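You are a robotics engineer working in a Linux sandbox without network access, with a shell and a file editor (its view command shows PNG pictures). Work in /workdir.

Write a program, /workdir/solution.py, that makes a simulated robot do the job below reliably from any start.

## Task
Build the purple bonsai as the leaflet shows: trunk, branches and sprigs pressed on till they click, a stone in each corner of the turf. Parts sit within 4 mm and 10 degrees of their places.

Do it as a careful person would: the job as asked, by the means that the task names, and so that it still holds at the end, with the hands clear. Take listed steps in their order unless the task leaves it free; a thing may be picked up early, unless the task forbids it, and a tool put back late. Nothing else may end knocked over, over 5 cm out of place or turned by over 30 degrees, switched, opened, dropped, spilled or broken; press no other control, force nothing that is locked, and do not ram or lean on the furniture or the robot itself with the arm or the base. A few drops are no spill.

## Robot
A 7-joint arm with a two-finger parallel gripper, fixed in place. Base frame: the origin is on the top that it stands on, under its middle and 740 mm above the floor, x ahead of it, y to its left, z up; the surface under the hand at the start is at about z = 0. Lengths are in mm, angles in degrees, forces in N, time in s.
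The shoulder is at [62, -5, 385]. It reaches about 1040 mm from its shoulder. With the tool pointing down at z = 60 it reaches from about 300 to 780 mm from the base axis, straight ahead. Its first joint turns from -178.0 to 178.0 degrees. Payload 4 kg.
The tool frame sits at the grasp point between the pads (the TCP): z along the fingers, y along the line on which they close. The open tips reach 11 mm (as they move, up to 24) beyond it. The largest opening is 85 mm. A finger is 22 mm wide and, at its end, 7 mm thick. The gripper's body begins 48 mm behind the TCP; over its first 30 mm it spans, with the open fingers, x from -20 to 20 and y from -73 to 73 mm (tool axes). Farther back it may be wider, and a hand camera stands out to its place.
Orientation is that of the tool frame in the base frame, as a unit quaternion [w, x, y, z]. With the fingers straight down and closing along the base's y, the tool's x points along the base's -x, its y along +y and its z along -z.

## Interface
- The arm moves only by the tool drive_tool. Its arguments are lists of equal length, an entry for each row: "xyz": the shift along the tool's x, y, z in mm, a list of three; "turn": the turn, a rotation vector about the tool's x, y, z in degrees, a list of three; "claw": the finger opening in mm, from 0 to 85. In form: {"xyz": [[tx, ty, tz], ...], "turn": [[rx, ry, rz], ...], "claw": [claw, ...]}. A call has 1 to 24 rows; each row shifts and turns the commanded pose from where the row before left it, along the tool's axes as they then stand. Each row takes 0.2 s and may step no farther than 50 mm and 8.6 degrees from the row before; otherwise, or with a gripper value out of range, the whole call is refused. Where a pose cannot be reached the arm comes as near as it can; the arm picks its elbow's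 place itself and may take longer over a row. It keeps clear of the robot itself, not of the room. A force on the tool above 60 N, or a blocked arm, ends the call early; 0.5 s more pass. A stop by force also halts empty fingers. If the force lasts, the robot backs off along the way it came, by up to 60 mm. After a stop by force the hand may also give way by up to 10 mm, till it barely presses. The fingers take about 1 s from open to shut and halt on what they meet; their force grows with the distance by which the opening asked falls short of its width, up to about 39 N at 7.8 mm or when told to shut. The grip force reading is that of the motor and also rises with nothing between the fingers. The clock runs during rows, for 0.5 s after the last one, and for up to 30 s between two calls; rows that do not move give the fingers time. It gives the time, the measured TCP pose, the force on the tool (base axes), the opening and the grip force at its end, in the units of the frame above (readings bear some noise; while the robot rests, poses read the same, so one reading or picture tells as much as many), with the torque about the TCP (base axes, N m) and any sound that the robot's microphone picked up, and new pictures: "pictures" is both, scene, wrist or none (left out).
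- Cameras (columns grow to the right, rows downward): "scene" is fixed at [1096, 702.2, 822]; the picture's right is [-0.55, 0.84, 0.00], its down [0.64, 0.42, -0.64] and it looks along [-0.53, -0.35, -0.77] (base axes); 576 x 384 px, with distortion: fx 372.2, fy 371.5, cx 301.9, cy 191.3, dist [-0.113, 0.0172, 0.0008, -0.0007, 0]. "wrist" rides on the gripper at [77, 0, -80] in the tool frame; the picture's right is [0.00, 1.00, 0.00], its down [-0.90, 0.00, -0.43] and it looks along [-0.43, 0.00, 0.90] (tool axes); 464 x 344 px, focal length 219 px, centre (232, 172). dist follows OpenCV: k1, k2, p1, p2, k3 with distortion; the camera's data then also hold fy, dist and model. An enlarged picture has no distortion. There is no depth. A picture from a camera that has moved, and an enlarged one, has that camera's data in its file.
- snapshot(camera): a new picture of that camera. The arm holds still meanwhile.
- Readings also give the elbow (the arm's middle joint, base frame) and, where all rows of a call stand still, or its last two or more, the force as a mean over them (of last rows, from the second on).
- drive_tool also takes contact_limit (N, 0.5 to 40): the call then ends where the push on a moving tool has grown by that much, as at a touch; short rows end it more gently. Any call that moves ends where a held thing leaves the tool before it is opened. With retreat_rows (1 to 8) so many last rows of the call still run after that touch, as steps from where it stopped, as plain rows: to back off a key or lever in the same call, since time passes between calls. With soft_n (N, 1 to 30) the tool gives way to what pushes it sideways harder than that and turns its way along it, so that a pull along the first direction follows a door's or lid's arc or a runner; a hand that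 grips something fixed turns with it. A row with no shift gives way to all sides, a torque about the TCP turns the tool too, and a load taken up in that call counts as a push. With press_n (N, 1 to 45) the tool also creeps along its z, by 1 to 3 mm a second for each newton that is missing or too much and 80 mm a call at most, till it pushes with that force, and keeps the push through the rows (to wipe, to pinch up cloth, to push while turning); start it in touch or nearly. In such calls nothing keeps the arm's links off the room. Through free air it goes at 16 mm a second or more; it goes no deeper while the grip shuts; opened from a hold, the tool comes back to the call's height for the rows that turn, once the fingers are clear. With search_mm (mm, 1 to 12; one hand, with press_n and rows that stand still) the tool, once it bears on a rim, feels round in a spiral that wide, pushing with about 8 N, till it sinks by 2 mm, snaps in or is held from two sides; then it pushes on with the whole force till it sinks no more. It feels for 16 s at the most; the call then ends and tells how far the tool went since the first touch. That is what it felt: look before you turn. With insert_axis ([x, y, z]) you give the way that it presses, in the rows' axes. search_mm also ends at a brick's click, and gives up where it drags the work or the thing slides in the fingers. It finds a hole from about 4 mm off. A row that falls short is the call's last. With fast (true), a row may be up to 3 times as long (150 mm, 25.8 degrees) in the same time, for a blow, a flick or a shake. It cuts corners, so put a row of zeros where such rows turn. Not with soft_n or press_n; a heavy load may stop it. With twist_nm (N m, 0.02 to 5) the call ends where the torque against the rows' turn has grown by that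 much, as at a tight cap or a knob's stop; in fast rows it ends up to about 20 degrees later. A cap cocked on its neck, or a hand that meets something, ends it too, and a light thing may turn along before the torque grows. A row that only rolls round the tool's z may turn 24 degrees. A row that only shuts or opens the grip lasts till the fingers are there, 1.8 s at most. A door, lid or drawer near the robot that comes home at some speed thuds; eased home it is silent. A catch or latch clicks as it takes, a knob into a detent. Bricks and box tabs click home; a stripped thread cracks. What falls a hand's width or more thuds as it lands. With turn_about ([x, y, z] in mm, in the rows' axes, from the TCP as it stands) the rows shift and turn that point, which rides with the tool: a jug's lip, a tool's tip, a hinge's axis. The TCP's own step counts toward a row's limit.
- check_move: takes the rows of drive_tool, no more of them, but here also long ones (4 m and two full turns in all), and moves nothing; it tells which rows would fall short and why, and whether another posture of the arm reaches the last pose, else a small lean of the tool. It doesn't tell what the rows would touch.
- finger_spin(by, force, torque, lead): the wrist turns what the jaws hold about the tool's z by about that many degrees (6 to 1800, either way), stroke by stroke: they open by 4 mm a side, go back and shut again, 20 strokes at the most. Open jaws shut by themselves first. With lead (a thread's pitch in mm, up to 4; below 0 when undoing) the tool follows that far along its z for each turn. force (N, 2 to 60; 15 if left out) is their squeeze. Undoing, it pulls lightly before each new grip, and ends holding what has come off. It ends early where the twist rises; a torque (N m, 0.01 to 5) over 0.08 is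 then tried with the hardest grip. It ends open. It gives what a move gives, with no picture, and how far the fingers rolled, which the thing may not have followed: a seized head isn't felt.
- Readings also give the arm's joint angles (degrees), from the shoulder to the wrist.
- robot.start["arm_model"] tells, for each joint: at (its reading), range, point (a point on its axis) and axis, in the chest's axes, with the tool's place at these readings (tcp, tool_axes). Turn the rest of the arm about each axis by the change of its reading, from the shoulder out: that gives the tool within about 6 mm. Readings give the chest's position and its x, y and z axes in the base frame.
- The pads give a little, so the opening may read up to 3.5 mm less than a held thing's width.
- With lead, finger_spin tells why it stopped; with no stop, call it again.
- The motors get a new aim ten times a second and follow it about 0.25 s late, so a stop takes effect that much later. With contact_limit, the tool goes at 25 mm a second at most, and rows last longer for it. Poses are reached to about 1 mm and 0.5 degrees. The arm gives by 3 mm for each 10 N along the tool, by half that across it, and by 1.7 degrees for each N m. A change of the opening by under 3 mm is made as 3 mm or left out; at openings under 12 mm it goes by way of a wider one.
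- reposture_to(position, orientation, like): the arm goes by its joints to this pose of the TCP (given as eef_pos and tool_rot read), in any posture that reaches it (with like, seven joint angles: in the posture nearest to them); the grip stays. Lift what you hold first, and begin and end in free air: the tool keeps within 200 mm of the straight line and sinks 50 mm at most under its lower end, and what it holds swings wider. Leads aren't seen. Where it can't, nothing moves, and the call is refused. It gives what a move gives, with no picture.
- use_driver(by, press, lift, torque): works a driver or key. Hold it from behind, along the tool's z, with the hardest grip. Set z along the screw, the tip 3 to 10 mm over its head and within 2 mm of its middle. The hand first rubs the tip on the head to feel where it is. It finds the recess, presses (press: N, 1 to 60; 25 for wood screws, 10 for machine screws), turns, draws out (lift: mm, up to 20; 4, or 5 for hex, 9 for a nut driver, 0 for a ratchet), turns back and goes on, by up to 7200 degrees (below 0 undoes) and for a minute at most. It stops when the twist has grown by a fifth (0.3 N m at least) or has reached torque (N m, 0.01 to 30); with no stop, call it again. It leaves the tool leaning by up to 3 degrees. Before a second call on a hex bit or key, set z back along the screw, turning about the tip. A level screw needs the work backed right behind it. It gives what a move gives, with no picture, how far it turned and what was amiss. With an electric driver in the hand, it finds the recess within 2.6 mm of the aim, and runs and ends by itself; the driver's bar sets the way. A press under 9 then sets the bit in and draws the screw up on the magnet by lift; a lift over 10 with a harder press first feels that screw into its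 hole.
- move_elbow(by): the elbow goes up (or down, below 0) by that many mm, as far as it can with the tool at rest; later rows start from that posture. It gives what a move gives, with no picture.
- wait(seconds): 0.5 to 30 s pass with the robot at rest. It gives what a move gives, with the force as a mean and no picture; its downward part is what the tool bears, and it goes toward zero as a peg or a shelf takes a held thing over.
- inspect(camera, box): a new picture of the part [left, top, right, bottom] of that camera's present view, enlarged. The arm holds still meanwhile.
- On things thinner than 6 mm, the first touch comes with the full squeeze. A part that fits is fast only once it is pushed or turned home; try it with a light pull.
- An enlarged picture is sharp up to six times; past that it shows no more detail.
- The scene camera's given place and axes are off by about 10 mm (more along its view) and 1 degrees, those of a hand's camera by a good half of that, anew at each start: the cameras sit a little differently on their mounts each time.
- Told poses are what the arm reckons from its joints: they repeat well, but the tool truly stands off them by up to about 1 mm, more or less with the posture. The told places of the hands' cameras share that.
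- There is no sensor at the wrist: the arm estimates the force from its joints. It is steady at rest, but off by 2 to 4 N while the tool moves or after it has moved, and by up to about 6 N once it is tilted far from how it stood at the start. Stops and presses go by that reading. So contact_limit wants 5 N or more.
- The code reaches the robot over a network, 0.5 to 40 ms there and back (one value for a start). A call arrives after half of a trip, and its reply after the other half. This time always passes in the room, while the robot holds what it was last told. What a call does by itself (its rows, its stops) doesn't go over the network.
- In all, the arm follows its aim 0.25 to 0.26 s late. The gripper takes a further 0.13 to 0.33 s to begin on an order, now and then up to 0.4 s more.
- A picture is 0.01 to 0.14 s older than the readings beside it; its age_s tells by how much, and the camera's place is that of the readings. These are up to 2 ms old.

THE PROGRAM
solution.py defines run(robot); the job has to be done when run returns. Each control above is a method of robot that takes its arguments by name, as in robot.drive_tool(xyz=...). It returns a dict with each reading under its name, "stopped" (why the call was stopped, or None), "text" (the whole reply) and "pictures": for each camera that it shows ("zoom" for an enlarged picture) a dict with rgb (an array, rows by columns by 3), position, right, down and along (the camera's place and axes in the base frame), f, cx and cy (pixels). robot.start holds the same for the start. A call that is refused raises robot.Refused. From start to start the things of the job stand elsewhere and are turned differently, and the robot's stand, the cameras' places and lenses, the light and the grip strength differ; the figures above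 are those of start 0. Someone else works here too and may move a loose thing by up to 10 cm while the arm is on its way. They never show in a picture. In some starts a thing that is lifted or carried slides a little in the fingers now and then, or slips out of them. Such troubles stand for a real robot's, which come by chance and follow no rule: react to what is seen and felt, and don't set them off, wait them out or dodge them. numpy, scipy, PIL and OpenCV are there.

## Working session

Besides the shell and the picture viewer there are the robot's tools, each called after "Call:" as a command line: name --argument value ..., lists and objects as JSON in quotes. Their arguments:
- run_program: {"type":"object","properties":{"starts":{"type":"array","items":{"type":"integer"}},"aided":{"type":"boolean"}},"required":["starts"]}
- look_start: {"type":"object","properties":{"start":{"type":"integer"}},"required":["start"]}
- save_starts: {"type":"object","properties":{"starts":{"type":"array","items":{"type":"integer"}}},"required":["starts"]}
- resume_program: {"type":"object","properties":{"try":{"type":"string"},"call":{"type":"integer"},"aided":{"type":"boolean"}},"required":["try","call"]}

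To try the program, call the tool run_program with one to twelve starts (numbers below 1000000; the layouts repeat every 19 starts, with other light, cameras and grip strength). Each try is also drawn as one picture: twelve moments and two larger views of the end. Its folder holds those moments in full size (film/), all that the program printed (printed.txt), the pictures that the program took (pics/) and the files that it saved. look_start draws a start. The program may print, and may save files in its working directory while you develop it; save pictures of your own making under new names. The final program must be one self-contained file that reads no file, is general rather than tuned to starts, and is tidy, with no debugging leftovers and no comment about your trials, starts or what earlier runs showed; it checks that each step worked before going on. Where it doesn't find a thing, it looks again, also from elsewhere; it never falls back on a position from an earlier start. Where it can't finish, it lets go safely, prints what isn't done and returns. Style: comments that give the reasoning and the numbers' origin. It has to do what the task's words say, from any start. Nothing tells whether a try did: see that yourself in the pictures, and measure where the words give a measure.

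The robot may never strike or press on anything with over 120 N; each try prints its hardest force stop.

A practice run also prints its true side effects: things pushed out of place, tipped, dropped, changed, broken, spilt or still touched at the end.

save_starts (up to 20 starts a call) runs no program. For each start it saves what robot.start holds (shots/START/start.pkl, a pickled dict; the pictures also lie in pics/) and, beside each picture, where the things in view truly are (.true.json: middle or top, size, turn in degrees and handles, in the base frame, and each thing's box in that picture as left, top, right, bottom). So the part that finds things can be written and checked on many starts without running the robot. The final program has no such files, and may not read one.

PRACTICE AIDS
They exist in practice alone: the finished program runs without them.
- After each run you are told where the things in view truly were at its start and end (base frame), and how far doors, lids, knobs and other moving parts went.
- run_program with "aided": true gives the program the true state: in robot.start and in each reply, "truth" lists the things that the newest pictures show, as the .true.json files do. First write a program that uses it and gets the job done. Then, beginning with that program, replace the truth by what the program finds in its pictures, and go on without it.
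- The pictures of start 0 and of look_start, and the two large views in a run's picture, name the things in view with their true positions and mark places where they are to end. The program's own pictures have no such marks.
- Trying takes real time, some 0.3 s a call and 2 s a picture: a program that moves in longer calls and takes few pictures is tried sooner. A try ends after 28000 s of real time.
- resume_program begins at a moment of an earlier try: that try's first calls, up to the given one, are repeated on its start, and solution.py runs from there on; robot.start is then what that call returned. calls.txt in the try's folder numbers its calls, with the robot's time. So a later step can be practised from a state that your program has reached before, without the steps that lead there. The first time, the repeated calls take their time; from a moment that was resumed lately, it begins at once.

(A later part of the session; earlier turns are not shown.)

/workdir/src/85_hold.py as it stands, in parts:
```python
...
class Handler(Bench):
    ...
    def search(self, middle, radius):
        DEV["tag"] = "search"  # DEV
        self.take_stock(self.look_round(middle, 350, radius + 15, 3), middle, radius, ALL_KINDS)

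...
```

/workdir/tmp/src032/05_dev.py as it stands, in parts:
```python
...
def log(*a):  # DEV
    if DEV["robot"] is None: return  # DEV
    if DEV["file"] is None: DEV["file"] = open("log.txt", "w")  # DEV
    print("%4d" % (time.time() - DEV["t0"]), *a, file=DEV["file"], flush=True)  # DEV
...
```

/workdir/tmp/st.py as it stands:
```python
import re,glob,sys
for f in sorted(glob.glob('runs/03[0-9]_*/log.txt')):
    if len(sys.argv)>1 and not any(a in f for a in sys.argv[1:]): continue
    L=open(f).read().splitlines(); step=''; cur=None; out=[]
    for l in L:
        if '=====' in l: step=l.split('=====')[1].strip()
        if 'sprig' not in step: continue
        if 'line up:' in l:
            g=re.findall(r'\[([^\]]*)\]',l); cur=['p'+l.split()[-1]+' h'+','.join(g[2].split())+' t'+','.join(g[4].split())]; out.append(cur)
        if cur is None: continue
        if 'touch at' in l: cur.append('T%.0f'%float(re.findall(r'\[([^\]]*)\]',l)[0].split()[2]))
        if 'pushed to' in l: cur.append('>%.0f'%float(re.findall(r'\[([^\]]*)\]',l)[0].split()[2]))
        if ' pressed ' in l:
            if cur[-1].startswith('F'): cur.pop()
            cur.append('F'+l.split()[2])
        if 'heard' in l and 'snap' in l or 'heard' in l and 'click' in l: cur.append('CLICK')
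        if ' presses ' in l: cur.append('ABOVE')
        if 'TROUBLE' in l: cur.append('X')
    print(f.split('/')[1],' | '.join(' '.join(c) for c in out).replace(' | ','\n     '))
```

Call:
run_program --starts '[25,37,46,49,51,52]' --aided true

```text
start 25: the program ran to its end; ended at 1890 s after 1187 calls; force stops 0; side effects: none; picture: runs/034_start25/film.png
truly, at the start (base frame, mm): tree planter middle [537.0, -198.0, 41.0], turned 135.0 degrees; marble stone middle [496.0, -11.0, 10.0], turned 170.0 degrees; marble stone middle [641.0, -94.0, 10.0], turned 35.0 degrees; marble stone middle [407.0, -282.0, 10.0], turned 3.0 degrees; marble stone middle [588.0, -54.0, 10.0], turned 151.0 degrees; wrapped trunk middle [813.0, -563.0, 43.0], turned -160.0 degrees; long branch middle [815.0, -431.0, 50.0], turned 125.0 degrees; short branch middle [905.0, -298.0, 33.0], turned 167.0 degrees; forked branch middle [607.0, -412.0, 25.0], turned 12.0 degrees; round sprig middle [401.0, -97.0, 21.0], turned 109.0 degrees; round sprig middle [544.0, 57.0, 21.0], turned -31.0 degrees; round sprig middle [426.0, 243.0, 21.0], turned 59.0 degrees; round sprig middle [443.0, 47.0, 35.0], turned -13.0 degrees; round sprig middle [363.0, 260.0, 21.0], turned 161.0 degrees; round sprig middle [226.0, -81.0, 21.0], turned 80.0 degrees; round sprig middle [322.0, 6.0, 36.0], turned -40.0 degrees
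truly, at the end (base frame, mm): tree planter middle [538.0, -198.0, 41.0], turned 135.0 degrees; marble stone middle [461.0, -170.0, 66.0], turned 136.0 degrees; marble stone middle [614.0, -226.0, 66.0], turned 131.0 degrees; marble stone middle [566.0, -274.0, 66.0], turned 132.0 degrees; marble stone middle [509.0, -122.0, 66.0], turned 136.0 degrees; wrapped trunk middle [532.0, -216.0, 153.0], turned 134.0 degrees; long branch middle [605.0, -268.0, 163.0], turned 134.0 degrees; short branch middle [488.0, -146.0, 182.0], turned 134.0 degrees; forked branch middle [492.0, -260.0, 203.0], turned 135.0 degrees; round sprig middle [462.0, -168.0, 237.0], turned 40.0 degrees; round sprig middle [457.0, -114.0, 218.0], turned 31.0 degrees; round sprig middle [465.0, -287.0, 240.0], turned 105.0 degrees; round sprig middle [520.0, -277.0, 255.0], turned 45.0 degrees; round sprig middle [553.0, -197.0, 260.0], turned 10.0 degrees; round sprig middle [473.0, -235.0, 259.0], turned 0.0 degrees; round sprig middle [584.0, -295.0, 219.0], turned -45.0 degrees
0 left, 0 mishaps

start 37: the program ran to its end; ended at 2527 s after 1412 calls; force stops 0; side effects: none; picture: runs/034_start37/film.png
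truly, at the start (base frame, mm): tree planter middle [272.0, 494.0, 41.0], turned -58.0 degrees; marble stone middle [19.0, 604.0, 10.0], turned 49.0 degrees; marble stone middle [177.0, 703.0, 10.0], turned 27.0 degrees; marble stone middle [191.0, 376.0, 10.0], turned 29.0 degrees; marble stone middle [103.0, 579.0, 10.0], turned -42.0 degrees; wrapped trunk middle [649.0, 669.0, 34.0], turned -25.0 degrees; long branch middle [460.0, 749.0, 50.0], turned -145.0 degrees; short branch middle [389.0, 874.0, 32.0], turned 86.0 degrees; forked branch middle [423.0, 612.0, 29.0], turned -46.0 degrees; round sprig middle [14.0, 310.0, 35.0], turned 111.0 degrees; round sprig middle [-87.0, 489.0, 21.0], turned -142.0 degrees; round sprig middle [-15.0, 372.0, 35.0], turned -99.0 degrees; round sprig middle [141.0, 318.0, 35.0], turned -98.0 degrees; round sprig middle [62.0, 447.0, 21.0], turned 16.0 degrees; round sprig middle [-119.0, 213.0, 21.0], turned -82.0 degrees; round sprig middle [211.0, 286.0, 21.0], turned 19.0 degrees
truly, at the end (base frame, mm): tree planter middle [272.0, 494.0, 41.0], turned -58.0 degrees; marble stone middle [282.0, 413.0, 66.0], turned -61.0 degrees; marble stone middle [263.0, 574.0, 66.0], turned -60.0 degrees; marble stone middle [340.0, 449.0, 66.0], turned -60.0 degrees; marble stone middle [206.0, 540.0, 66.0], turned -60.0 degrees; wrapped trunk middle [282.0, 511.0, 153.0], turned -60.0 degrees; long branch middle [222.0, 578.0, 163.0], turned -59.0 degrees; short branch middle [309.0, 433.0, 182.0], turned -59.0 degrees; forked branch middle [331.0, 544.0, 203.0], turned -59.0 degrees; round sprig middle [14.0, 310.0, 35.0], turned 111.0 degrees; round sprig middle [257.0, 497.0, 260.0], turned 91.0 degrees; round sprig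 middle [344.0, 516.0, 259.0], turned 105.0 degrees; round sprig middle [363.0, 564.0, 240.0], turned 119.0 degrees; round sprig middle [308.0, 567.0, 255.0], turned 139.0 degrees; round sprig middle [-119.0, 213.0, 21.0], turned -82.0 degrees; round sprig middle [332.0, 395.0, 218.0], turned 121.0 degrees
Stopped: the sprig is out of reach
2 left, 10 mishaps

start 46: the program ran to its end; ended at 2337 s after 1472 calls; force stops 0; side effects: none; picture: runs/034_start46/film.png
truly, at the start (base frame, mm): tree planter middle [526.0, 238.0, 41.0], turned 176.0 degrees; marble stone middle [363.0, 219.0, 10.0], turned 6.0 degrees; marble stone middle [621.0, 119.0, 10.0], turned 16.0 degrees; marble stone middle [504.0, 354.0, 10.0], turned 73.0 degrees; marble stone middle [409.0, 420.0, 10.0], turned 39.0 degrees; wrapped trunk middle [936.0, 177.0, 46.0], turned -130.0 degrees; long branch middle [861.0, 288.0, 50.0], turned -166.0 degrees; short branch middle [754.0, 442.0, 21.0], turned -11.0 degrees; forked branch middle [720.0, 249.0, 23.0], turned 96.0 degrees; round sprig middle [364.0, 329.0, 21.0], turned -26.0 degrees; round sprig middle [303.0, 464.0, 21.0], turned 63.0 degrees; round sprig middle [247.0, 244.0, 35.0], turned 37.0 degrees; round sprig middle [49.0, 328.0, 21.0], turned 152.0 degrees; round sprig middle [249.0, 89.0, 21.0], turned 22.0 degrees; round sprig middle [68.0, 420.0, 21.0], turned -146.0 degrees; round sprig middle [503.0, 91.0, 21.0], turned -165.0 degrees
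truly, at the end (base frame, mm): tree planter middle [526.0, 238.0, 41.0], turned 176.0 degrees; marble stone middle [597.0, 199.0, 66.0], turned 173.0 degrees; marble stone middle [454.0, 276.0, 66.0], turned -180.0 degrees; marble stone middle [451.0, 208.0, 66.0], turned 174.0 degrees; marble stone middle [602.0, 266.0, 66.0], turned 171.0 degrees; wrapped trunk middle [534.0, 220.0, 153.0], turned 177.0 degrees; long branch middle [624.0, 233.0, 163.0], turned 177.0 degrees; short branch middle [454.0, 241.0, 182.0], turned 177.0 degrees; forked branch middle [535.0, 161.0, 203.0], turned 177.0 degrees; round sprig middle [456.0, 275.0, 231.0], turned 149.0 degrees; round sprig middle [533.0, 123.0, 240.0], turned 57.0 degrees; round sprig middle [567.0, 167.0, 255.0], turned 29.0 degrees; round sprig middle [504.0, 166.0, 259.0], turned 74.0 degrees; round sprig middle [626.0, 198.0, 219.0], turned 31.0 degrees; round sprig middle [676.0, 230.0, 201.0], turned 28.0 degrees; round sprig middle [635.0, 266.0, 213.0], turned 48.0 degrees
0 left, 2 mishaps

start 49: the program ran to its end; ended at 2199 s after 1367 calls; force stops 0; side effects: none; picture: runs/034_start49/film.png
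truly, at the start (base frame, mm): tree planter middle [489.0, 189.0, 41.0], turned -126.0 degrees; marble stone middle [685.0, 443.0, 10.0], turned -83.0 degrees; marble stone middle [313.0, 252.0, 10.0], turned 64.0 degrees; marble stone middle [567.0, 389.0, 10.0], turned -75.0 degrees; marble stone middle [343.0, 467.0, 10.0], turned -126.0 degrees; wrapped trunk middle [909.0, 98.0, 34.0], turned -39.0 degrees; long branch middle [779.0, 247.0, 50.0], turned -177.0 degrees; short branch middle [821.0, 386.0, 33.0], turned -98.0 degrees; forked branch middle [715.0, 130.0, 33.0], turned -42.0 degrees; round sprig middle [-49.0, 246.0, 21.0], turned -159.0 degrees; round sprig middle [325.0, 329.0, 21.0], turned 5.0 degrees; round sprig middle [0.0, 395.0, 21.0], turned -178.0 degrees; round sprig middle [514.0, 461.0, 21.0], turned -77.0 degrees; round sprig middle [167.0, 268.0, 35.0], turned 82.0 degrees; round sprig middle [327.0, 134.0, 21.0], turned -5.0 degrees; round sprig middle [70.0, 423.0, 21.0], turned -33.0 degrees
truly, at the end (base frame, mm): tree planter middle [489.0, 189.0, 41.0], turned -126.0 degrees; marble stone middle [474.0, 109.0, 66.0], turned -126.0 degrees; marble stone middle [418.0, 149.0, 66.0], turned -124.0 degrees; marble stone middle [506.0, 268.0, 66.0], turned -127.0 degrees; marble stone middle [560.0, 229.0, 66.0], turned -128.0 degrees; wrapped trunk middle [508.0, 186.0, 153.0], turned -126.0 degrees; long branch middle [547.0, 268.0, 163.0], turned -126.0 degrees; short branch middle [447.0, 131.0, 182.0], turned -126.0 degrees; forked branch middle [558.0, 155.0, 203.0], turned -126.0 degrees; round sprig middle [419.0, 150.0, 231.0], turned -97.0 degrees; round sprig middle [485.0, 204.0, 260.0], turned 69.0 degrees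; round sprig middle [537.0, 132.0, 259.0], turned 67.0 degrees; round sprig middle [421.0, 95.0, 218.0], turned 18.0 degrees; round sprig middle [577.0, 251.0, 219.0], turned -27.0 degrees; round sprig middle [525.0, 295.0, 213.0], turned 98.0 degrees; round sprig middle [578.0, 310.0, 201.0], turned 52.0 degrees
0 left, 2 mishaps

start 51: the program ran to its end; ended at 2005 s after 1293 calls; force stops 0; side effects: none; picture: runs/034_start51/film.png
truly, at the start (base frame, mm): tree planter middle [566.0, 216.0, 41.0], turned -178.0 degrees; marble stone middle [553.0, 385.0, 10.0], turned -154.0 degrees; marble stone middle [472.0, 378.0, 10.0], turned -152.0 degrees; marble stone middle [248.0, 460.0, 10.0], turned -124.0 degrees; marble stone middle [351.0, 459.0, 10.0], turned -65.0 degrees; wrapped trunk middle [882.0, 127.0, 47.0], turned 83.0 degrees; long branch middle [847.0, 257.0, 50.0], turned 174.0 degrees; short branch middle [859.0, 390.0, 32.0], turned 69.0 degrees; forked branch middle [758.0, 137.0, 33.0], turned 169.0 degrees; round sprig middle [365.0, 371.0, 21.0], turned 51.0 degrees; round sprig middle [74.0, 417.0, 21.0], turned -175.0 degrees; round sprig middle [241.0, 383.0, 35.0], turned -175.0 degrees; round sprig middle [301.0, 359.0, 35.0], turned 88.0 degrees; round sprig middle [343.0, 124.0, 21.0], turned 111.0 degrees; round sprig middle [59.0, 316.0, 21.0], turned 42.0 degrees; round sprig middle [361.0, 243.0, 21.0], turned -133.0 degrees
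truly, at the end (base frame, mm): tree planter middle [568.0, 217.0, 41.0], turned -178.0 degrees; marble stone middle [641.0, 252.0, 66.0], turned -179.0 degrees; marble stone middle [643.0, 186.0, 66.0], turned -180.0 degrees; marble stone middle [496.0, 180.0, 66.0], turned -178.0 degrees; marble stone middle [493.0, 247.0, 66.0], turned -178.0 degrees; wrapped trunk middle [578.0, 200.0, 153.0], turned -177.0 degrees; long branch middle [668.0, 219.0, 161.0], turned -177.0 degrees; short branch middle [496.0, 213.0, 182.0], turned -177.0 degrees; forked branch middle [585.0, 141.0, 203.0], turned -177.0 degrees; round sprig middle [554.0, 143.0, 259.0], turned 35.0 degrees; round sprig middle [496.0, 179.0, 237.0], turned 93.0 degrees; round sprig middle [577.0, 229.0, 260.0], turned 12.0 degrees; round sprig middle [587.0, 103.0, 240.0], turned 16.0 degrees; round sprig middle [343.0, 124.0, 21.0], turned 111.0 degrees; round sprig middle [59.0, 316.0, 21.0], turned 42.0 degrees; round sprig middle [615.0, 151.0, 255.0], turned 36.0 degrees
Stopped: the long branch cannot be reached from above
4 left, 10 mishaps

start 52: the program ran to its end; ended at 2235 s after 1342 calls; force stops 0; side effects: none; picture: runs/034_start52/film.png
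truly, at the start (base frame, mm): tree planter middle [520.0, 240.0, 41.0], turned 180.0 degrees; marble stone middle [588.0, 377.0, 10.0], turned 80.0 degrees; marble stone middle [526.0, 385.0, 10.0], turned 111.0 degrees; marble stone middle [424.0, 441.0, 10.0], turned -121.0 degrees; marble stone middle [639.0, 127.0, 10.0], turned -12.0 degrees; wrapped trunk middle [964.0, 171.0, 46.0], turned 160.0 degrees; long branch middle [916.0, 403.0, 32.0], turned 65.0 degrees; short branch middle [744.0, 439.0, 22.0], turned -151.0 degrees; forked branch middle [789.0, 126.0, 33.0], turned -37.0 degrees; round sprig middle [305.0, 305.0, 35.0], turned -24.0 degrees; round sprig middle [203.0, 214.0, 35.0], turned 59.0 degrees; round sprig middle [78.0, 330.0, 21.0], turned -12.0 degrees; round sprig middle [445.0, 128.0, 21.0], turned -31.0 degrees; round sprig middle [233.0, 353.0, 35.0], turned -163.0 degrees; round sprig middle [299.0, 462.0, 21.0], turned 49.0 degrees; round sprig middle [349.0, 121.0, 21.0], turned -101.0 degrees
truly, at the end (base frame, mm): tree planter middle [520.0, 240.0, 41.0], turned -180.0 degrees; marble stone middle [446.0, 274.0, 66.0], turned 176.0 degrees; marble stone middle [594.0, 206.0, 66.0], turned 178.0 degrees; marble stone middle [594.0, 273.0, 66.0], turned 172.0 degrees; marble stone middle [447.0, 206.0, 66.0], turned 175.0 degrees; wrapped trunk middle [529.0, 223.0, 153.0], turned 179.0 degrees; long branch middle [618.0, 240.0, 163.0], turned 180.0 degrees; short branch middle [449.0, 241.0, 182.0], turned 179.0 degrees; forked branch middle [532.0, 164.0, 203.0], turned 179.0 degrees; round sprig middle [404.0, 242.0, 218.0], turned 42.0 degrees; round sprig middle [670.0, 239.0, 201.0], turned -159.0 degrees; round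 sprig middle [449.0, 275.0, 231.0], turned 169.0 degrees; round sprig middle [627.0, 273.0, 213.0], turned 38.0 degrees; round sprig middle [532.0, 126.0, 240.0], turned -141.0 degrees; round sprig middle [564.0, 172.0, 255.0], turned 47.0 degrees; round sprig middle [446.0, 207.0, 237.0], turned 72.0 degrees
Stopped: the stone is out of reach
1 left, 10 mishaps
```

```bash
cd /workdir; for r in runs/034_*; do echo == $r; grep -E "TROUBLE" $r/log.txt | cut -c1-150; done; python tmp/st.py 034 | tail -60 | cut -c1-170
```

```text
== runs/034_start25
== runs/034_start37
1418 TROUBLE the sprig is not to be made out in the fingers
1510 TROUBLE the sprig is not to be made out in the fingers
1597 TROUBLE the sprig is not to be made out in the fingers
1794 TROUBLE the sprig is not to be made out in the fingers
1895 TROUBLE the sprig is not to be made out in the fingers
2330 TROUBLE the sprig is out of reach
2365 TROUBLE the sprig is out of reach
2406 TROUBLE the sprig is out of reach
2447 TROUBLE the sprig is out of reach
2491 TROUBLE the sprig is out of reach
== runs/034_start46
1730 TROUBLE no sprig is to be found
1813 TROUBLE the arm was stopped on its way (the held thing left the tool; the commanded pose is now the measured one)
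== runs/034_start49
 924 TROUBLE the fingers did not get round the sprig
1111 TROUBLE the sprig is not to be made out in the fingers
== runs/034_start51
 320 TROUBLE the stone 4 is not in its place
 615 TROUBLE the long branch is not in its place
 659 TROUBLE no way to carry the long branch there
 788 TROUBLE the long branch does not click
 829 TROUBLE the long branch does not click
 871 TROUBLE the long branch does not click
 916 TROUBLE the long branch does not click
 942 TROUBLE the short branch has slipped out of the fingers
1780 TROUBLE the long branch cannot be reached from above
1780 TROUBLE the long branch cannot be reached from above
== runs/034_start52
1873 TROUBLE the stone 1 is not in its place
1949 TROUBLE the stone is out of reach
1959 TROUBLE the stone is out of reach
1969 TROUBLE the stone is out of reach
1979 TROUBLE the stone is out of reach
1989 TROUBLE the stone is out of reach
2001 TROUBLE the stone is out of reach
2088 TROUBLE the stone is out of reach
2099 TROUBLE the stone is out of reach
2111 TROUBLE the stone is out of reach
034_start25 p122 h74 t75 T0 F13 CLICK F17
     p130 h70 t94 T10 >2 CLICK F9
     p138 h69 t77 T10 >2 CLICK F9
     p146 h67 t66 T10 >6 >0 CLICK F9
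     p154 h70 t97 CLICK T-1
     p162 h54 t47 T14 >7 >4 F9 CLICK F13
     p174 h52 t8 T11 >8 >0 CLICK F9
     p182 h36 t73 T2 CLICK F9
     p190 h70 t38 CLICK T0
     p202 h50 t62 T10 >8 CLICK >1
034_start37 p129 h49 t53 T9 >3 CLICK F9
     p137 h33 t82 T10 >1 CLICK F9
     p145 h49 t75 T10 >2 F9 CLICK F13
     p153 h61 t66 T10 >1 CLICK F9 X X X X X
     p195 h55 t95 T2 F9 CLICK F13
     p203 h60 t60 T10 >1 CLICK F9
     p215 h74 t87 T2 F9 CLICK F13
     p223 h67 t76 T12 >12 T10 CLICK >-0 X X X X X
034_start46 p134 h69 t86 CLICK T-1
     p142 h69 t87 T1 F9 CLICK F13
     p150 h68 t67 T9 >4 F9 CLICK F13
     p158 h67 t92 T11 >3 CLICK F9
     p166 h74 t83 T10 >4 F9 CLICK F13
     p174 h67 t67 T10 >2 CLICK F9
     p186 h61 t4 T9 >2 CLICK F9
     p194 h52 t46 T10 >3 CLICK F9
     p206 h67 t85 T1 CLICK F9 X X
     p236 h25 t61 T10 >10 T10 >10 T10 >10 T10 >10 T10 >10 T10 >10 T10 >10 T10 >10 T10 >10 T11 >10
     p241 h80 t44 T10 >10 T10 >10 T16 >16 T10 >10 T10 >10 T10 >10 T14 >14 T10 >10 T10 >10 T10 >10
     p246 h79 t61 T4 F13 CLICK F17
034_start49 p128 h71 t103 T9 >5 CLICK >-2
     p136 h71 t84 T10 >6 >1 F9 CLICK F13 X
     p148 h61 t76 T9 >4 F9 CLICK F13
     p156 h60 t70 T9 >6 >0 CLICK F9
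     p164 h69 t76 T10 >5 >1 F9 CLICK F13
     p172 h68 t63 T12 >12 T12 >12 T11 >11 T10 >6 CLICK >-0
     p184 h65 t61 T10 >5 CLICK >-1
     p192 h75 t44 T13 >12 T1 CLICK F9
     p206 h60 t59 T10 >10 T13 >13 CLICK T0
     p222 h51 t74 T1 F9 CLICK F13
034_start51 p167 h69 t60 T9 >-0 F9 CLICK F13
     p175 h69 t54 T10 >0 CLICK F9
     p183 h71 t42 T10 >3 CLICK F9
     p191 h44 t58 T3 CLICK F9
     p199 h67 t86 T9 >3 CLICK F9
     p207 h70 t89 CLICK T-1
     p215 h71 t38 T10 CLICK >-1
034_start52 p126 h68 t86 T10 >-0 CLICK F9
     p134 h67 t69 T10 CLICK >0
     p142 h79 t82 T2 CLICK F9
     p150 h61 t78 CLICK T0
     p158 h74 t96 CLICK T1
     p166 h70 t63 T1 CLICK F9
     p178 h53 t54 CLICK T-0
     p186 h58 t43 T11 CLICK >0
     p198 h63 t89 T1 CLICK F9
     p206 h68 t44 T10 CLICK >0 X
```

```bash
cd /workdir; cat > tmp/sy.py <<'EOF'
# stone yaw: estimated vs true along the pipeline
import glob,re,sys
import numpy as np
rows=[]
for R in sorted(sum((glob.glob(f'/workdir/runs/{a}_*') for a in sys.argv[1:]),[])):
    L=open(R+'/log.txt').read().splitlines(); step=''; out=''; pl=None
    for i,l in enumerate(L):
        m=re.search(r' planter \[[^\]]*\] (\S+) match',l)
        if m: pl=float(m.group(1))
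        if '=====' in l:
            if 'stone' in step: print(R[-11:],step[-7:],out)
            step=l; out=''
        if 'stone' not in step: continue
        m=re.search(r'truth \[[^\]]*\] (\S+) (\S+) err (\[[^\]]*\]) az (\S+) tilt (\S+)',l)
        if m:
            w=lambda a:(a+90)%180-90
            tag=L[i-1].split()[1]; 
            out+=' %s:%+.0f'%(tag[:3],w(float(m.group(4))-float(m.group(1))))
            if tag in('line','check'): out+='(true%+.0f)'%w(float(m.group(1))-pl)
        m=re.search(r'stone left at (\[[^\]]*\]) (\S+)',l)
        if m: out+=' left z%s way%s'%(m.group(1).strip('[]').split()[-1],m.group(2))
EOF
python tmp/sy.py 034 033 | cut -c1-170; grep -n "STONE" src/40_parts.py
```

```text
033_start23 stone 1  loc:+0 sha:+0 in:-2 in:+0 lin:-2(true+0) left z1.4 way0.0 che:+0(true+2)
033_start23 stone 2  loc:+0 sha:+0 in:-1 in:+1 lin:+1(true+0) left z0.6 way0.0 che:+2(true-2)
033_start23 stone 3  loc:+1 sha:+0 in:-1 in:+4 lin:+1(true-4) left z1. way0.0 che:+1(true-2)
033_start23 stone 4  loc:+1 sha:+0 in:+0 in:+2 lin:-1(true-2) left z0.4 way0.0 che:+1(true-2)
033_start25 stone 1  loc:+0 sha:+0 in:-1 in:+2 lin:-1(true-1) left z0.1 way0.0 che:+0(true-3)
033_start25 stone 2  loc:+0 sha:+0 in:+1 in:+1 lin:+1(true-1) left z0.4 way0.0 che:+0(true-4)
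033_start25 stone 3  loc:+0 sha:+0 in:+0 in:-1 lin:+2(true+1) left z1. way0.0 che:+0(true-2)
033_start25 stone 4  loc:-1 sha:+0 in:-2 in:-1 lin:-1(true+1) left z0.6 way0.0 che:+0(true+1)
033_start45 stone 1  loc:+0 sha:+0 in:-1 in:+1 lin:+0(true-2) left z0. way0.0 che:+2(true-1)
033_start45 stone 2  loc:+0 sha:+0 in:+1 in:+0 lin:+1(true+0) left z-0. way0.0 che:+1(true-1)
033_start45 stone 3  loc:+1 sha:+0 in:+2 in:+2 lin:+2(true-2) left z0.2 way0.0 che:+2(true-3)
033_start45 stone 4  loc:+0 sha:+0 in:+0 in:+1 in:+3 lin:+3(true-4) left z-0.4 way0.0 che:+2(true-4)
033_start48 stone 1  loc:+0 sha:+1 in:+0 in:+1 lin:+1(true-2) left z-0.5 way0.0 che:-1(true-3)
033_start48 stone 2  loc:+0 sha:+0 in:+2 in:+0 lin:+1(true-2) left z0.1 way0.0 che:+1(true-4)
033_start48 stone 3  loc:+0 sha:+1 in:+1 in:-1 lin:-2(true+0) left z0.3 way0.0 che:+0(true+0)
033_start48 stone 4  loc:-2 sha:+0 in:+2 in:+2 lin:+3(true-3) left z-0.5 way0.0 che:+0(true-3)
033_start54 stone 1  loc:+0 sha:-1 in:+1 in:+1 lin:+2(true-1) left z-0.2 way0.0 che:+2(true-4)
033_start54 stone 2  loc:+0 sha:+0 in:+2 in:+1 lin:+1(true-1) left z0. way0.0 che:+1(true-3)
033_start54 stone 3  loc:-2 sha:-3 in:+1 in:+1 lin:+3(true-1) left z1.2 way0.0 che:+1(true-2)
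033_start54 stone 4  loc:+0 sha:+0 in:+1 in:+1 lin:+2(true-2) left z0.5 way0.0 che:+0(true-4)
034_start25 stone 1  loc:+0 sha:+0 in:-1 in:+3 lin:+0(true-2) left z-0.1 way0.0 che:+0(true-4)
034_start25 stone 2  loc:+0 sha:+0 in:+0 in:+0 lin:-1(true-0) left z0.1 way0.0 che:+1(true-4)
034_start25 stone 3  loc:-1 sha:+0 in:+1 in:-1 lin:+0(true-0) left z1. way0.0 che:+0(true+1)
034_start25 stone 4  loc:+0 sha:+1 in:-1 in:-1 lin:-1(true+1) left z-0.4 way0.0 che:+0(true+1)
034_start37 stone 1  loc:+1 sha:+0 in:+1 in:+0 lin:+1(true-0) left z0. way0.0 che:+0(true-1)
034_start37 stone 2  loc:+0 sha:+0 in:+0 in:-1 lin:-1(true+2) left z-0. way0.0 che:-2(true-1)
034_start37 stone 3  loc:-1 sha:+0 in:-1 in:+1 lin:+2(true-0) left z-0.4 way0.0 che:+1(true-2)
034_start37 stone 4  loc:+0 sha:+0 in:-1 in:+1 lin:+0(true-0) left z0.5 way0.0 che:-1(true-1)
034_start46 stone 1  loc:+0 sha:+0 in:+0 in:+3 lin:+5(true-4) left z0.9 way0.0 che:+1(true-5)
034_start46 stone 2  loc:-1 sha:+0 in:+1 in:+2 lin:+2(true-2) left z0.1 way0.0 che:+0(true-3)
034_start46 stone 3  loc:+1 sha:+1 in:-3 in:-6 lin:-3(true+6) left z0.2 way0.0 che:+0(true+4)
034_start46 stone 4  loc:+0 sha:+0 in:+0 in:+0 lin:+0(true-0) left z0.3 way0.0 che:+2(true-3)
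034_start49 stone 1  loc:+0 sha:-1 in:+0 in:+0 lin:+0(true+1) left z0. way0.0 che:+0(true-1)
034_start49 stone 2  loc:+0 sha:+0 in:+1 in:+0 lin:+0(true+1) left z0.6 way0.0 che:+1(true-2)
034_start49 stone 3  loc:-1 sha:+0 in:+3 in:-1 lin:-2(true+0) left z0. way0.0 che:+0(true+2)
034_start49 stone 4  loc:-1 sha:+0 in:+2 in:+1 lin:+1(true-2) left z0.8 way0.0 che:-1(true+0)
034_start51 stone 1  loc:+0 sha:+0 in:+0 in:+2 lin:+1(true-3) left z0.6 way0.0 che:+0(true-1)
034_start51 stone 2  loc:+1 sha:+1 in:+0 in:+0 lin:+1(true+0) left z-0.2 way0.0 che:+1(true-2)
034_start51 stone 3  loc:+1 sha:+0 in:+1 in:+1 lin:+0(true-1) left z0.2 way0.0 che:+1(true+0)
034_start51 stone 4  loc:-1 sha:+0 in:+2 in:+10 lin:+10(true-9) left z-0.5 way0.0 che:+3(true-12) loc:+2 sha:+1 in:-2 in:-1 lin:-1(true+1) left z0.1 way0.0 che:+1(true-1)
034_start52 stone 1  loc:+0 sha:+0 in:+1 in:+8 lin:+8(true-8) left z-0.2 way0.0 che:+2(true-8)
034_start52 stone 2  loc:+0 sha:+0 in:+2 in:+1 lin:+1(true-1) left z0.3 way0.0 che:+2(true-2)
034_start52 stone 3  loc:+0 sha:+0 in:+1 in:+2 lin:+2(true-5) left z0.2 way0.0 che:+1(true-4)
034_start52 stone 4  loc:+1 sha:+0 in:+0 in:+4 lin:+4(true-3) left z0.3 way0.0 che:+1(true-5)
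034_start52 stone 1  loc:+2 loc:+1 loc:+2 loc:+2 loc:+2 loc:+2 che:+2(true-2) che:+0(true-4) che:+2(true-5)
85:        free = knotty < (9 if self is STONE else 6)
99:        if self is STONE:
206:    return Kind("stone", Shape([("stone", STONE_CORNERS)]), [balls], firm, [(0, 0, 10, 13.5)], spare=9)
218:STONE_PLACES = [pose([x, y, TURF]) for x in (-74, 74) for y in (-34, 34)]
243:PLANTER, STONE, TRUNK, SPRIG = planter_kind(), stone_kind(), trunk_kind(), sprig_kind()
259:        return self.kind is not STONE and self.pose[2, 2] > 0.99 and abs(self.pose[2, 3] - BOARD_TOP) < 5
```

```bash
cd /workdir; cat sh.sh; grep -vE "dq|reposture|route|wait|picture" runs/034_start51/log.txt | awk '$1>=520 && $1<=800' | cut -c1-210
```

```text
#!/bin/bash
# sh.sh RUN from to [width]: log between two times
awk -v a=$2 -v b=$3 '$1>=a && $1<=b' runs/$1*/log.txt | grep -vE "^ *[0-9]+ +(dq|route|wait|in hand tries|reposture_to|picture|STATE)" | sed 's/np.float64//g; s/array//g; s/joints allow a turn about the tool.s z of: \[[^]]*\]//; s/; the commanded pose is now the measured one//' | cut -c1-${4:-190}
 520 drive_tool {} -> t578 [821.4, 250.3, 68.2] F[1.2, -3.1, -2.1] w13.2 joints allow a turn about the tool's z of: [200.0, -180.0]
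 526 drive_tool {} -> t583 [817.8, 248.8, 78.5] F[1.3, -3.4, -0.5] w13.2 joints allow a turn about the tool's z of: [210.0, -170.0]
 528 drive_tool {'contact_limit': 25} -> t585 [819.7, 249.2, 102.6] F[1.5, -2.1, -2.3] w13.2 joints allow a turn about the tool's z of: [200.0, -180.0]
 529    in hand tries 1 score 0.62
 529 in hand [-0.7 -0.6  0.4] [-0.1 -2.9 -1.2] match 0.64 130
 529    truth [847.0, 258.0, 90.0] 178.0 0 err [ 0.4 -4.7 -0.1] az -6 tilt 1
 529 STATE held5 t 586.0
 530 watch [ 0.2 -0.2  0. ] 0.0 match 0.59 322
 530 bring [0.5] 0 False
 536    in hand tries 1 score 0.58
 536 in hand [-0.1  0.1 -0. ] [-0.7 -0.4 -0.4] match 0.59 131
 536    truth [665.0, 224.0, 203.0] -173.0 1 err [ 0.2 -4.6  0.2] az 3 tilt 1
 537 drive_tool {} -> t593 [639.6, 211.9, 196.1] F[-0.2, -2.8, 0.1] w13.2 joints allow a turn about the tool's z of: [230.0, -170.0]
 538    registered 0.49 446
 539 line up: held [ 0.1 -0.  -0.1] [ 0.   0.4 -0.4] match 0.45 [83 38] target [-1.2  0.3 -0.3] match 0.44 [54 59] doubt (3, 1.5) pic 90
 539    truth [665.0, 224.0, 183.0] -174.0 1 err [ 0.9 -3.5  0.4] az 4 tilt 0
 539 aimed [ 0.  0. -0.]
 540 drive_tool {} -> t594 [638.0, 211.5, 190.8] F[0.4, -1.5, -1.3] w13.2 joints allow a turn about the tool's z of: [230.0, -170.0]
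 543 drive_tool {'contact_limit': 6} -> t597 [638.3, 211.3, 184.9] F[-0.4, -1.2, -2.6] w13.2 joints allow a turn about the tool's z of: [230.0, -170.0] | stopped in row 9: the force on the tool changed by as mu
 543 touch at [ 0.3 -0.5 10.5]
 545 drive_tool {'press_n': 7, 'insert_axis': [0.2984412784197168, -0.49943095561453793, 0.8133274395402841]} -> t598 [638.7, 212.0, 175.5] F[-0.7, -2.0, 5.7] w13.2 joints allow a turn about the tool's z of: [2
 545 pushed to [0.7 0.2 1.1]
 546    in hand tries 1 score 0.65
 546 sits True 2.3 1.1
 548 drive_tool {} -> t601 [638.6, 211.9, 175.6] F[-0.8, -0.8, -0.6] w17.9 joints allow a turn about the tool's z of: [230.0, -170.0]
 549 drive_tool {} -> t603 [618.1, 175.9, 228.1] F[0.9, -1.9, -1.1] w17.9 joints allow a turn about the tool's z of: [230.0, -170.0]
 550 drive_tool {} -> t604 [618.1, 175.9, 228.1] F[0.9, -1.8, -1.1] w0.0 joints allow a turn about the tool's z of: [230.0, -170.0]
 552 drive_tool {} -> t606 [618.1, 175.9, 228.1] F[0.9, -1.9, -1.0] w30.0 joints allow a turn about the tool's z of: [230.0, -170.0]
 552 STATE set6 t 606.3
 552 presses [1.9 1.9 1.9 1.9] 8
 552 drive_tool {} -> t607 [618.1, 175.9, 228.1] F[0.8, -1.9, -1.0] w20.7 joints allow a turn about the tool's z of: [230.0, -170.0]
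 556 drive_tool {} -> t614 [614.7, 218.2, 196.4] F[-0.7, -1.5, 2.4] w20.7 joints allow a turn about the tool's z of: [180.0, -190.0]
 557 drive_tool {'contact_limit': 10} -> t616 [612.4, 218.0, 181.9] F[-0.5, -1.7, 0.4] w20.7 joints allow a turn about the tool's z of: [180.0, -190.0]
 558 drive_tool {} -> t617 [612.4, 218.0, 181.9] F[-0.5, -1.7, 0.4] w16.0 joints allow a turn about the tool's z of: [180.0, -190.0]
 559 drive_tool {'press_n': 8, 'insert_axis': [-0.20898879545556281, -0.003060796065627781, 0.9779132450792738]} -> t618 [612.3, 217.9, 179.8] F[-2.1, -1.9, 6.8] w16.0 joints allow a turn about the tool's z of:
 565 drive_tool {} -> t624 [610.4, 218.3, 182.7] F[-7.0, -3.8, 15.3] w0.0 joints allow a turn about the tool's z of: [180.0, -190.0]
 567 drive_tool {'press_n': 8, 'insert_axis': [-0.20695285393564183, -0.0014326704897892218, 0.9783498677381013]} -> t625 [610.5, 218.3, 182.7] F[-5.3, -2.8, 8.8] w0.0 joints allow a turn about the tool's z of:
 567 pressed 8 12.0 [0. 0. 0.]
 569 drive_tool {'press_n': 14, 'insert_axis': [-0.2165113922330136, -0.007651455035708789, 0.976250107436183]} -> t626 [610.5, 218.3, 182.7] F[-7.3, -3.5, 13.5] w0.0 joints allow a turn about the tool's z of: 
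 569 pressed 14 12.0 [0.2 0.1 0. ]
 570 drive_tool {'press_n': 20, 'insert_axis': [-0.21457110669277682, -0.007601134372341627, 0.97667879209538]} -> t628 [610.6, 218.3, 182.6] F[-9.7, -4.3, 19.7] w0.0 joints allow a turn about the tool's z of: 
 570 pressed 20 11.9 [0.2 0.2 0. ]
 572 drive_tool {'press_n': 27, 'insert_axis': [-0.21458404560113403, -0.007385592296911207, 0.9766776031013891]} -> t629 [610.4, 218.2, 182.5] F[-9.4, -4.4, 26.4] w0.0 joints allow a turn about the tool's z of
 572 pressed 27 11.8 [-0.2  0.1  0. ]
 574 drive_tool {'press_n': 35, 'insert_axis': [-0.2087046984565215, -0.009228860946893538, 0.9779351598995688]} -> t630 [610.5, 218.2, 182.4] F[-13.2, -5.7, 35.8] w0.0 joints allow a turn about the tool's z of
 574 pressed 35 11.7 [-0.5  0.   0. ]
 575 drive_tool {'press_n': 45, 'insert_axis': [-0.20670824803949223, -0.011169741247000957, 0.978338866177215]} -> t632 [610.5, 218.3, 182.3] F[-16.9, -7.1, 45.1] w0.0 joints allow a turn about the tool's z of
 575 pressed 45 11.6 [-1.3 -0.2  0. ]
 577 drive_tool {} -> t633 [609.9, 217.8, 182.0] F[-14.6, -4.7, 31.4] w0.0 joints allow a turn about the tool's z of: [180.0, -190.0]
 578 drive_tool {} -> t634 [609.8, 218.0, 182.0] F[-12.6, -4.4, 25.9] w0.0 joints allow a turn about the tool's z of: [180.0, -190.0]
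 579 drive_tool {} -> t634 [609.8, 218.0, 182.1] F[-9.6, -3.5, 18.4] w0.0 joints allow a turn about the tool's z of: [180.0, -190.0]
 580 drive_tool {} -> t635 [609.8, 218.0, 182.1] F[-7.8, -2.9, 13.6] w0.0 joints allow a turn about the tool's z of: [180.0, -190.0]
 582 drive_tool {} -> t637 [609.1, 218.4, 182.8] F[-0.8, -0.9, 1.4] w20.4 joints allow a turn about the tool's z of: [180.0, -190.0]
 583 drive_tool {} -> t638 [614.3, 217.5, 172.3] F[-2.2, 1.3, 1.6] w20.7 joints allow a turn about the tool's z of: [180.0, -190.0]
 585 drive_tool {} -> t641 [624.9, 219.2, 250.1] F[-1.6, 0.2, 2.1] w20.4 joints allow a turn about the tool's z of: [180.0, -190.0]
 601 check [-1.7 -0.2 -0.3] [ 0.2 -0.2  0.3] match 0.13 0.62 base [-1.5 -0.   0.2]
 601    truth [664.0, 220.0, 124.0] -179.0 62 err [ 1.6  0.4 37.9] az 3 tilt 0
 609 check [-1.6 -0.5 -0.2] [ 0.4 -0.   0.5] match 0.11 0.62 base [-1.5 -0.2  0.2]
 609    truth [664.0, 220.0, 124.0] -179.0 62 err [ 1.4  0.8 38.2] az 4 tilt 0
 615 check [-1.3 -0.5 -0.4] [ 0.2 -0.2  0.2] match 0.08 0.59 base [-1.3 -0.3  0.2]
 615    truth [664.0, 220.0, 124.0] -179.0 62 err [ 1.5  0.4 37.8] az 3 tilt 0
 615 TROUBLE the long branch is not in its place
 615 STATE trouble1 t 688.1
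 616 ranks [2.7]
 631 long branch [(np.float64(0.73), np.float64(0.31), array([760., 140.,  36.])), (np.float64(0.66), np.float64(0.15), array([758., 133.,  37.])), (np.float64(0.67), np.float64(0.19), array([753., 140.,  24.])
 632 long branch [(np.float64(1.67), np.float64(0.69), array([665., 218., 125.])), (np.float64(1.58), np.float64(0.6), array([664., 219., 125.])), (np.float64(1.02), np.float64(0.15), array([637., 230.,  88.]))
 632 stock [('long ', 665, 218, 125, 62)] 13
 632 located match 0.74 339
 632    truth [664.0, 220.0, 124.0] -179.0 62 err [-0.2 -1.7  0.3] az 0 tilt 63
 632 pick 56 seat 41 both 6 best 7.3
 634 drive_tool {} -> t709 [607.8, 242.7, 296.3] F[-0.9, -1.2, -1.7] w26.3 joints allow a turn about the tool's z of: [100.0, -290.0]
 645 grip 477 cost 7.3 width 15.0 z in part [ 0.5  0.7 -0.5] at [ 33.1 -15.9  45.5] z [-0.3  0.7 -0.7]
 646 sharpened 0.8 0.5 match 0.74 623
 646    truth [664.0, 220.0, 124.0] -179.0 62 err [-0.3 -1.6 -0.1] az 1 tilt 62
 647 drive_tool {} -> t730 [675.4, 177.3, 167.0] F[-1.1, -0.1, 0.9] w26.3 joints allow a turn about the tool's z of: [140.0, -220.0]
 649 drive_tool {'contact_limit': 7} -> t733 [664.7, 204.1, 141.5] F[1.2, -1.9, 2.5] w26.3 joints allow a turn about the tool's z of: [140.0, -220.0]
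 650 drive_tool {} -> t734 [664.7, 204.1, 141.7] F[1.2, -1.0, 3.2] w14.0 joints allow a turn about the tool's z of: [140.0, -220.0]
 654 drive_tool {'contact_limit': 25} -> t737 [665.0, 203.3, 181.5] F[-0.2, -0.9, 0.2] w14.0 joints allow a turn about the tool's z of: [140.0, -230.0]
 657    in hand tries 14 score 0.78
 657 in hand [ 5.7  5.7 -0.2] [ 8.7 -6.   7.6] match 0.85 208
 657    truth [664.0, 219.0, 164.0] 154.0 69 err [-1.3 -1.5 -0.5] az -25 tilt 70
 657 STATE held5 t 738.4
 659 watch [ 0.3 -0.2  0. ] 0.0 match 0.60 322
 659 bring [inf] 0 False
 659 TROUBLE no way to carry the long branch there
 659 STATE trouble2 t 738.4
 661 drive_tool {'contact_limit': 15} -> t741 [665.4, 202.8, 206.9] F[0.2, -1.6, 1.9] w14.0 joints allow a turn about the tool's z of: [140.0, -230.0]
 661 bring [42.8 42.8 42.9 42.9] 77 False
 672 drive_tool {'contact_limit': 6} -> t751 [631.0, 381.9, 41.7] F[-0.6, -2.0, 4.2] w14.0 joints allow a turn about the tool's z of: [220.0, -150.0]
 673 laid down at [ 1.  -0.3  0.2] [610.3 338.1   7.5] [-0.4  0.6  0.7] tilt 47
 674 drive_tool {} -> t753 [631.0, 381.5, 39.8] F[0.8, -0.1, -0.1] w19.3 joints allow a turn about the tool's z of: [220.0, -150.0]
 675 drive_tool {} -> t755 [637.0, 357.8, 105.6] F[-1.2, -2.0, -2.0] w19.3 joints allow a turn about the tool's z of: [220.0, -150.0]
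 676 drive_tool {} -> t756 [637.0, 357.9, 105.4] F[-1.2, -2.0, -2.0] w0.0 joints allow a turn about the tool's z of: [220.0, -150.0]
 677 drive_tool {} -> t759 [637.0, 357.8, 105.4] F[-1.2, -2.0, -2.0] w30.0 joints allow a turn about the tool's z of: [220.0, -150.0]
 678 ranks [9.4]
 687 long branch [(np.float64(1.75), np.float64(0.74), array([630., 394.,  22.])), (np.float64(0.86), np.float64(0.15), array([622., 392.,  27.])), (np.float64(0.78), np.float64(0.19), array([628., 394.,  29.])
 687 stock [('long ', 630, 394, 22, 47)] 13
 687 located match 0.74 481
 687    truth [631.0, 395.0, 22.0] -135.0 46 err [ 0.1 -1.7 -0. ] az 45 tilt 46
 687 pick 46 seat 41 both 10 best 5.4
 688 drive_tool {} -> t772 [638.1, 387.4, 169.4] F[0.0, 0.4, 0.7] w26.9 joints allow a turn about the tool's z of: [120.0, -240.0]
 692 grip 384 cost 5.4 width 15.0 z in part [ 0.3  0.7 -0.6] at [ 20.5 -13.4  46.8] z [ 0.   0.1 -1. ]
 693 sharpened 0.3 0.1 match 0.74 798
 693    truth [631.0, 395.0, 22.0] -135.0 46 err [ 0.2 -1.6 -0.1] az 45 tilt 46
 694 drive_tool {} -> t782 [615.7, 372.3, 81.8] F[-1.0, -1.7, -0.2] w26.9 joints allow a turn about the tool's z of: [220.0, -150.0]
 695 drive_tool {'contact_limit': 7} -> t784 [616.9, 375.9, 44.7] F[-0.5, -0.1, 1.8] w26.9 joints allow a turn about the tool's z of: [220.0, -150.0]
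 696 drive_tool {} -> t786 [616.9, 375.8, 44.7] F[-0.9, -0.3, 1.8] w13.2 joints allow a turn about the tool's z of: [220.0, -150.0]
 699 drive_tool {'contact_limit': 25} -> t789 [616.2, 376.1, 84.9] F[0.1, -1.2, -1.6] w13.2 joints allow a turn about the tool's z of: [220.0, -150.0]
 701    in hand tries 1 score 0.79
 701 in hand [-2.1 -2.8  0.1] [-0.8 -0.2 -4.3] match 0.81 134
 701    truth [628.0, 396.0, 62.0] -130.0 45 err [ 1.8 -1.1  0.2] az 49 tilt 46
 701 STATE held5 t 790.0
 701 watch [ 0.3 -0.   0. ] 0.0 match 0.58 299
 701 bring [0.8] 0 False
 711    in hand tries 16 score 0.68
 711 in hand [ 6.2  1.8 -5.4] [-1.5 19.   2.3] match 0.78 161
 711    truth [666.0, 232.0, 192.0] -164.0 14 err [-1.7 -2.4  0.7] az 16 tilt 15
 711 bring [5.2] 0 False
 717    in hand tries 1 score 0.92
 717 in hand [-0.7 -0.1  1.5] [-0.6 -0.2  0.2] match 0.94 173
 717    truth [667.0, 221.0, 202.0] -177.0 2 err [-0.2 -1.2  0.1] az 3 tilt 1
 719 drive_tool {} -> t804 [629.4, 202.8, 196.5] F[-0.7, -2.1, -2.6] w13.2 joints allow a turn about the tool's z of: [360.0, -130.0]
 720    registered 0.52 435
 720 line up: held [-0.8 -0.2  1.6] [-0.2 -0.4 -0.2] match 0.81 [145 149] target [-0.7  0.   0.2] match 0.39 [66 56] doubt (3, 1.5) pic 109
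 720    truth [665.0, 222.0, 184.0] -177.0 1 err [ 1.4 -1.6 -0.9] az 3 tilt 1
 720 aimed [0. 0. 0.]
 722 drive_tool {} -> t806 [628.2, 202.5, 192.7] F[0.7, -4.2, -3.0] w13.2 joints allow a turn about the tool's z of: [360.0, -130.0]
 726 drive_tool {'contact_limit': 6} -> t809 [629.0, 203.1, 178.1] F[0.2, -3.9, -1.9] w13.2 joints allow a turn about the tool's z of: [360.0, -130.0] | stopped in row 13: the force on the tool changed by as mu
 726 touch at [1.2 0.7 1.8]
 728    in hand tries 1 score 0.79
 728 sits True 3.2 2.1
 729 drive_tool {} -> t811 [628.1, 202.1, 177.7] F[0.4, -1.6, -2.8] w17.6 joints allow a turn about the tool's z of: [360.0, -130.0]
 731 drive_tool {} -> t814 [587.8, 160.7, 217.2] F[0.1, -0.6, -3.1] w17.6 joints allow a turn about the tool's z of: [360.0, -70.0]
 731 drive_tool {} -> t815 [587.8, 160.7, 217.1] F[0.1, -0.6, -3.1] w0.0 joints allow a turn about the tool's z of: [360.0, -70.0]
 733 drive_tool {} -> t817 [587.8, 160.7, 217.1] F[0.1, -0.6, -3.1] w30.0 joints allow a turn about the tool's z of: [360.0, -70.0]
 733 STATE set6 t 816.9
 733 presses [1.9 2.  2.1 2.1] 1
 733 drive_tool {} -> t818 [587.8, 160.7, 217.1] F[0.1, -0.6, -3.1] w20.7 joints allow a turn about the tool's z of: [360.0, -70.0]
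 741 drive_tool {} -> t830 [615.0, 217.9, 196.0] F[0.2, -0.1, 1.7] w20.7 joints allow a turn about the tool's z of: [180.0, -210.0]
 742 drive_tool {'contact_limit': 10} -> t832 [611.9, 218.5, 181.9] F[0.5, -1.9, 1.4] w20.7 joints allow a turn about the tool's z of: [180.0, -210.0]
 742 drive_tool {} -> t833 [611.9, 218.4, 181.9] F[0.5, -1.9, 1.4] w16.0 joints allow a turn about the tool's z of: [180.0, -210.0]
 744 drive_tool {'press_n': 8, 'insert_axis': [0.20898879545556281, 0.0030607960656275366, 0.9779132450792738]} -> t834 [612.0, 218.2, 180.0] F[-2.3, -0.4, 5.9] w16.0 joints allow a turn about the tool's z of: 
 751 drive_tool {} -> t840 [610.6, 218.8, 182.1] F[-6.6, -1.5, 11.7] w0.0 joints allow a turn about the tool's z of: [180.0, -210.0]
 752 drive_tool {'press_n': 8, 'insert_axis': [0.20878384460736754, 0.00567119095009952, 0.9779453685273908]} -> t841 [610.6, 218.8, 182.1] F[-4.4, -0.6, 7.2] w0.0 joints allow a turn about the tool's z of: [18
 752 pressed 8 12.0 [0. 0. 0.]
 754 drive_tool {'press_n': 14, 'insert_axis': [0.21466569375168681, 0.0038423477904501067, 0.9766800275881373]} -> t842 [610.7, 218.8, 182.0] F[-8.9, -1.6, 15.3] w0.0 joints allow a turn about the tool's z of:
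 754 pressed 14 11.9 [0.3 0.1 0. ]
 756 drive_tool {'press_n': 20, 'insert_axis': [0.21466569375168681, 0.0038423477904501067, 0.9766800275881373]} -> t844 [610.7, 218.9, 182.0] F[-9.2, -2.6, 19.5] w0.0 joints allow a turn about the tool's z of:
 756 pressed 20 11.9 [-0.   0.1  0. ]
 757 drive_tool {'press_n': 27, 'insert_axis': [0.2107815784368432, 0.0037359925280149443, 0.9775260449479105]} -> t845 [610.7, 218.9, 181.9] F[-12.3, -3.9, 27.3] w0.0 joints allow a turn about the tool's z of:
 757 pressed 27 11.8 [-0.4 -0.   0. ]
 759 drive_tool {'press_n': 35, 'insert_axis': [0.2107815784368432, 0.0037359925280149443, 0.9775260449479105]} -> t846 [610.6, 218.8, 181.8] F[-14.2, -4.3, 34.2] w0.0 joints allow a turn about the tool's z of:
 759 pressed 35 11.7 [-1.1 -0.4  0. ]
 761 drive_tool {'press_n': 45, 'insert_axis': [0.2048809870436019, 0.005771295409678927, 0.9787698776001097]} -> t848 [610.4, 218.8, 181.6] F[-15.9, -5.9, 45.0] w0.0 joints allow a turn about the tool's z of: 
 761 pressed 45 11.5 [-2.1 -0.7  0. ]
 762 drive_tool {} -> t849 [610.3, 218.3, 181.2] F[-13.6, -5.1, 34.2] w0.0 joints allow a turn about the tool's z of: [180.0, -210.0]
 764 drive_tool {} -> t850 [610.4, 218.4, 181.2] F[-12.6, -4.4, 25.4] w0.0 joints allow a turn about the tool's z of: [180.0, -210.0]
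 765 drive_tool {} -> t850 [610.5, 218.4, 181.2] F[-10.3, -3.5, 19.3] w0.0 joints allow a turn about the tool's z of: [180.0, -210.0]
 766 drive_tool {} -> t851 [610.5, 218.4, 181.3] F[-8.5, -2.8, 14.6] w0.0 joints allow a turn about the tool's z of: [180.0, -210.0]
 768 drive_tool {} -> t853 [609.9, 218.5, 182.5] F[-0.7, 0.0, 0.0] w20.7 joints allow a turn about the tool's z of: [180.0, -210.0]
 769 drive_tool {} -> t854 [613.6, 217.7, 170.5] F[-0.7, -0.4, 1.4] w21.3 joints allow a turn about the tool's z of: [180.0, -210.0]
 771 drive_tool {} -> t856 [625.7, 217.8, 250.8] F[-2.2, -0.9, -1.9] w20.7 joints allow a turn about the tool's z of: [170.0, -210.0]
 777 check [-1.4  0.9  0.4] [ 0.  -0.8 -0.7] match 0.27 0.55 base [-0.3  1.  -0.1]
 777    truth [668.0, 220.0, 161.0] -177.0 7 err [-1.1 -0.7  0.8] az 2 tilt 1
 787 check [-1.3  0.7  0.6] [ 0.3 -1.4 -1.2] match 0.35 0.56 base [ 0.1  0.8 -0.1]
 787    truth [668.0, 220.0, 161.0] -177.0 7 err [-0.4 -0.9  0.6] az 2 tilt 1
 788 tune scene [19.3  0.7 -0.1] match 0.52 489
 788 TROUBLE the long branch does not click
 788 STATE trouble3 t 883.2
 788 STATE set6 t 883.2
 788 presses [1.6 1.7 1.9 2.1] 1
 794 drive_tool {} -> t894 [617.2, 218.5, 197.1] F[0.5, -0.8, 0.1] w20.7 joints allow a turn about the tool's z of: [170.0, -210.0]
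 795 drive_tool {'contact_limit': 10} -> t896 [614.3, 218.3, 182.5] F[0.4, 0.5, 0.4] w20.7 joints allow a turn about the tool's z of: [180.0, -210.0]
 796 drive_tool {} -> t897 [614.3, 218.3, 182.6] F[0.5, 0.5, 0.5] w16.0 joints allow a turn about the tool's z of: [180.0, -210.0]
 797 drive_tool {'press_n': 8, 'insert_axis': [0.23228714808350204, -0.0014598842395695617, 0.9726461584632088]} -> t898 [615.1, 218.7, 179.7] F[-2.3, 0.2, 7.6] w16.0 joints allow a turn about the tool's z of: 
```

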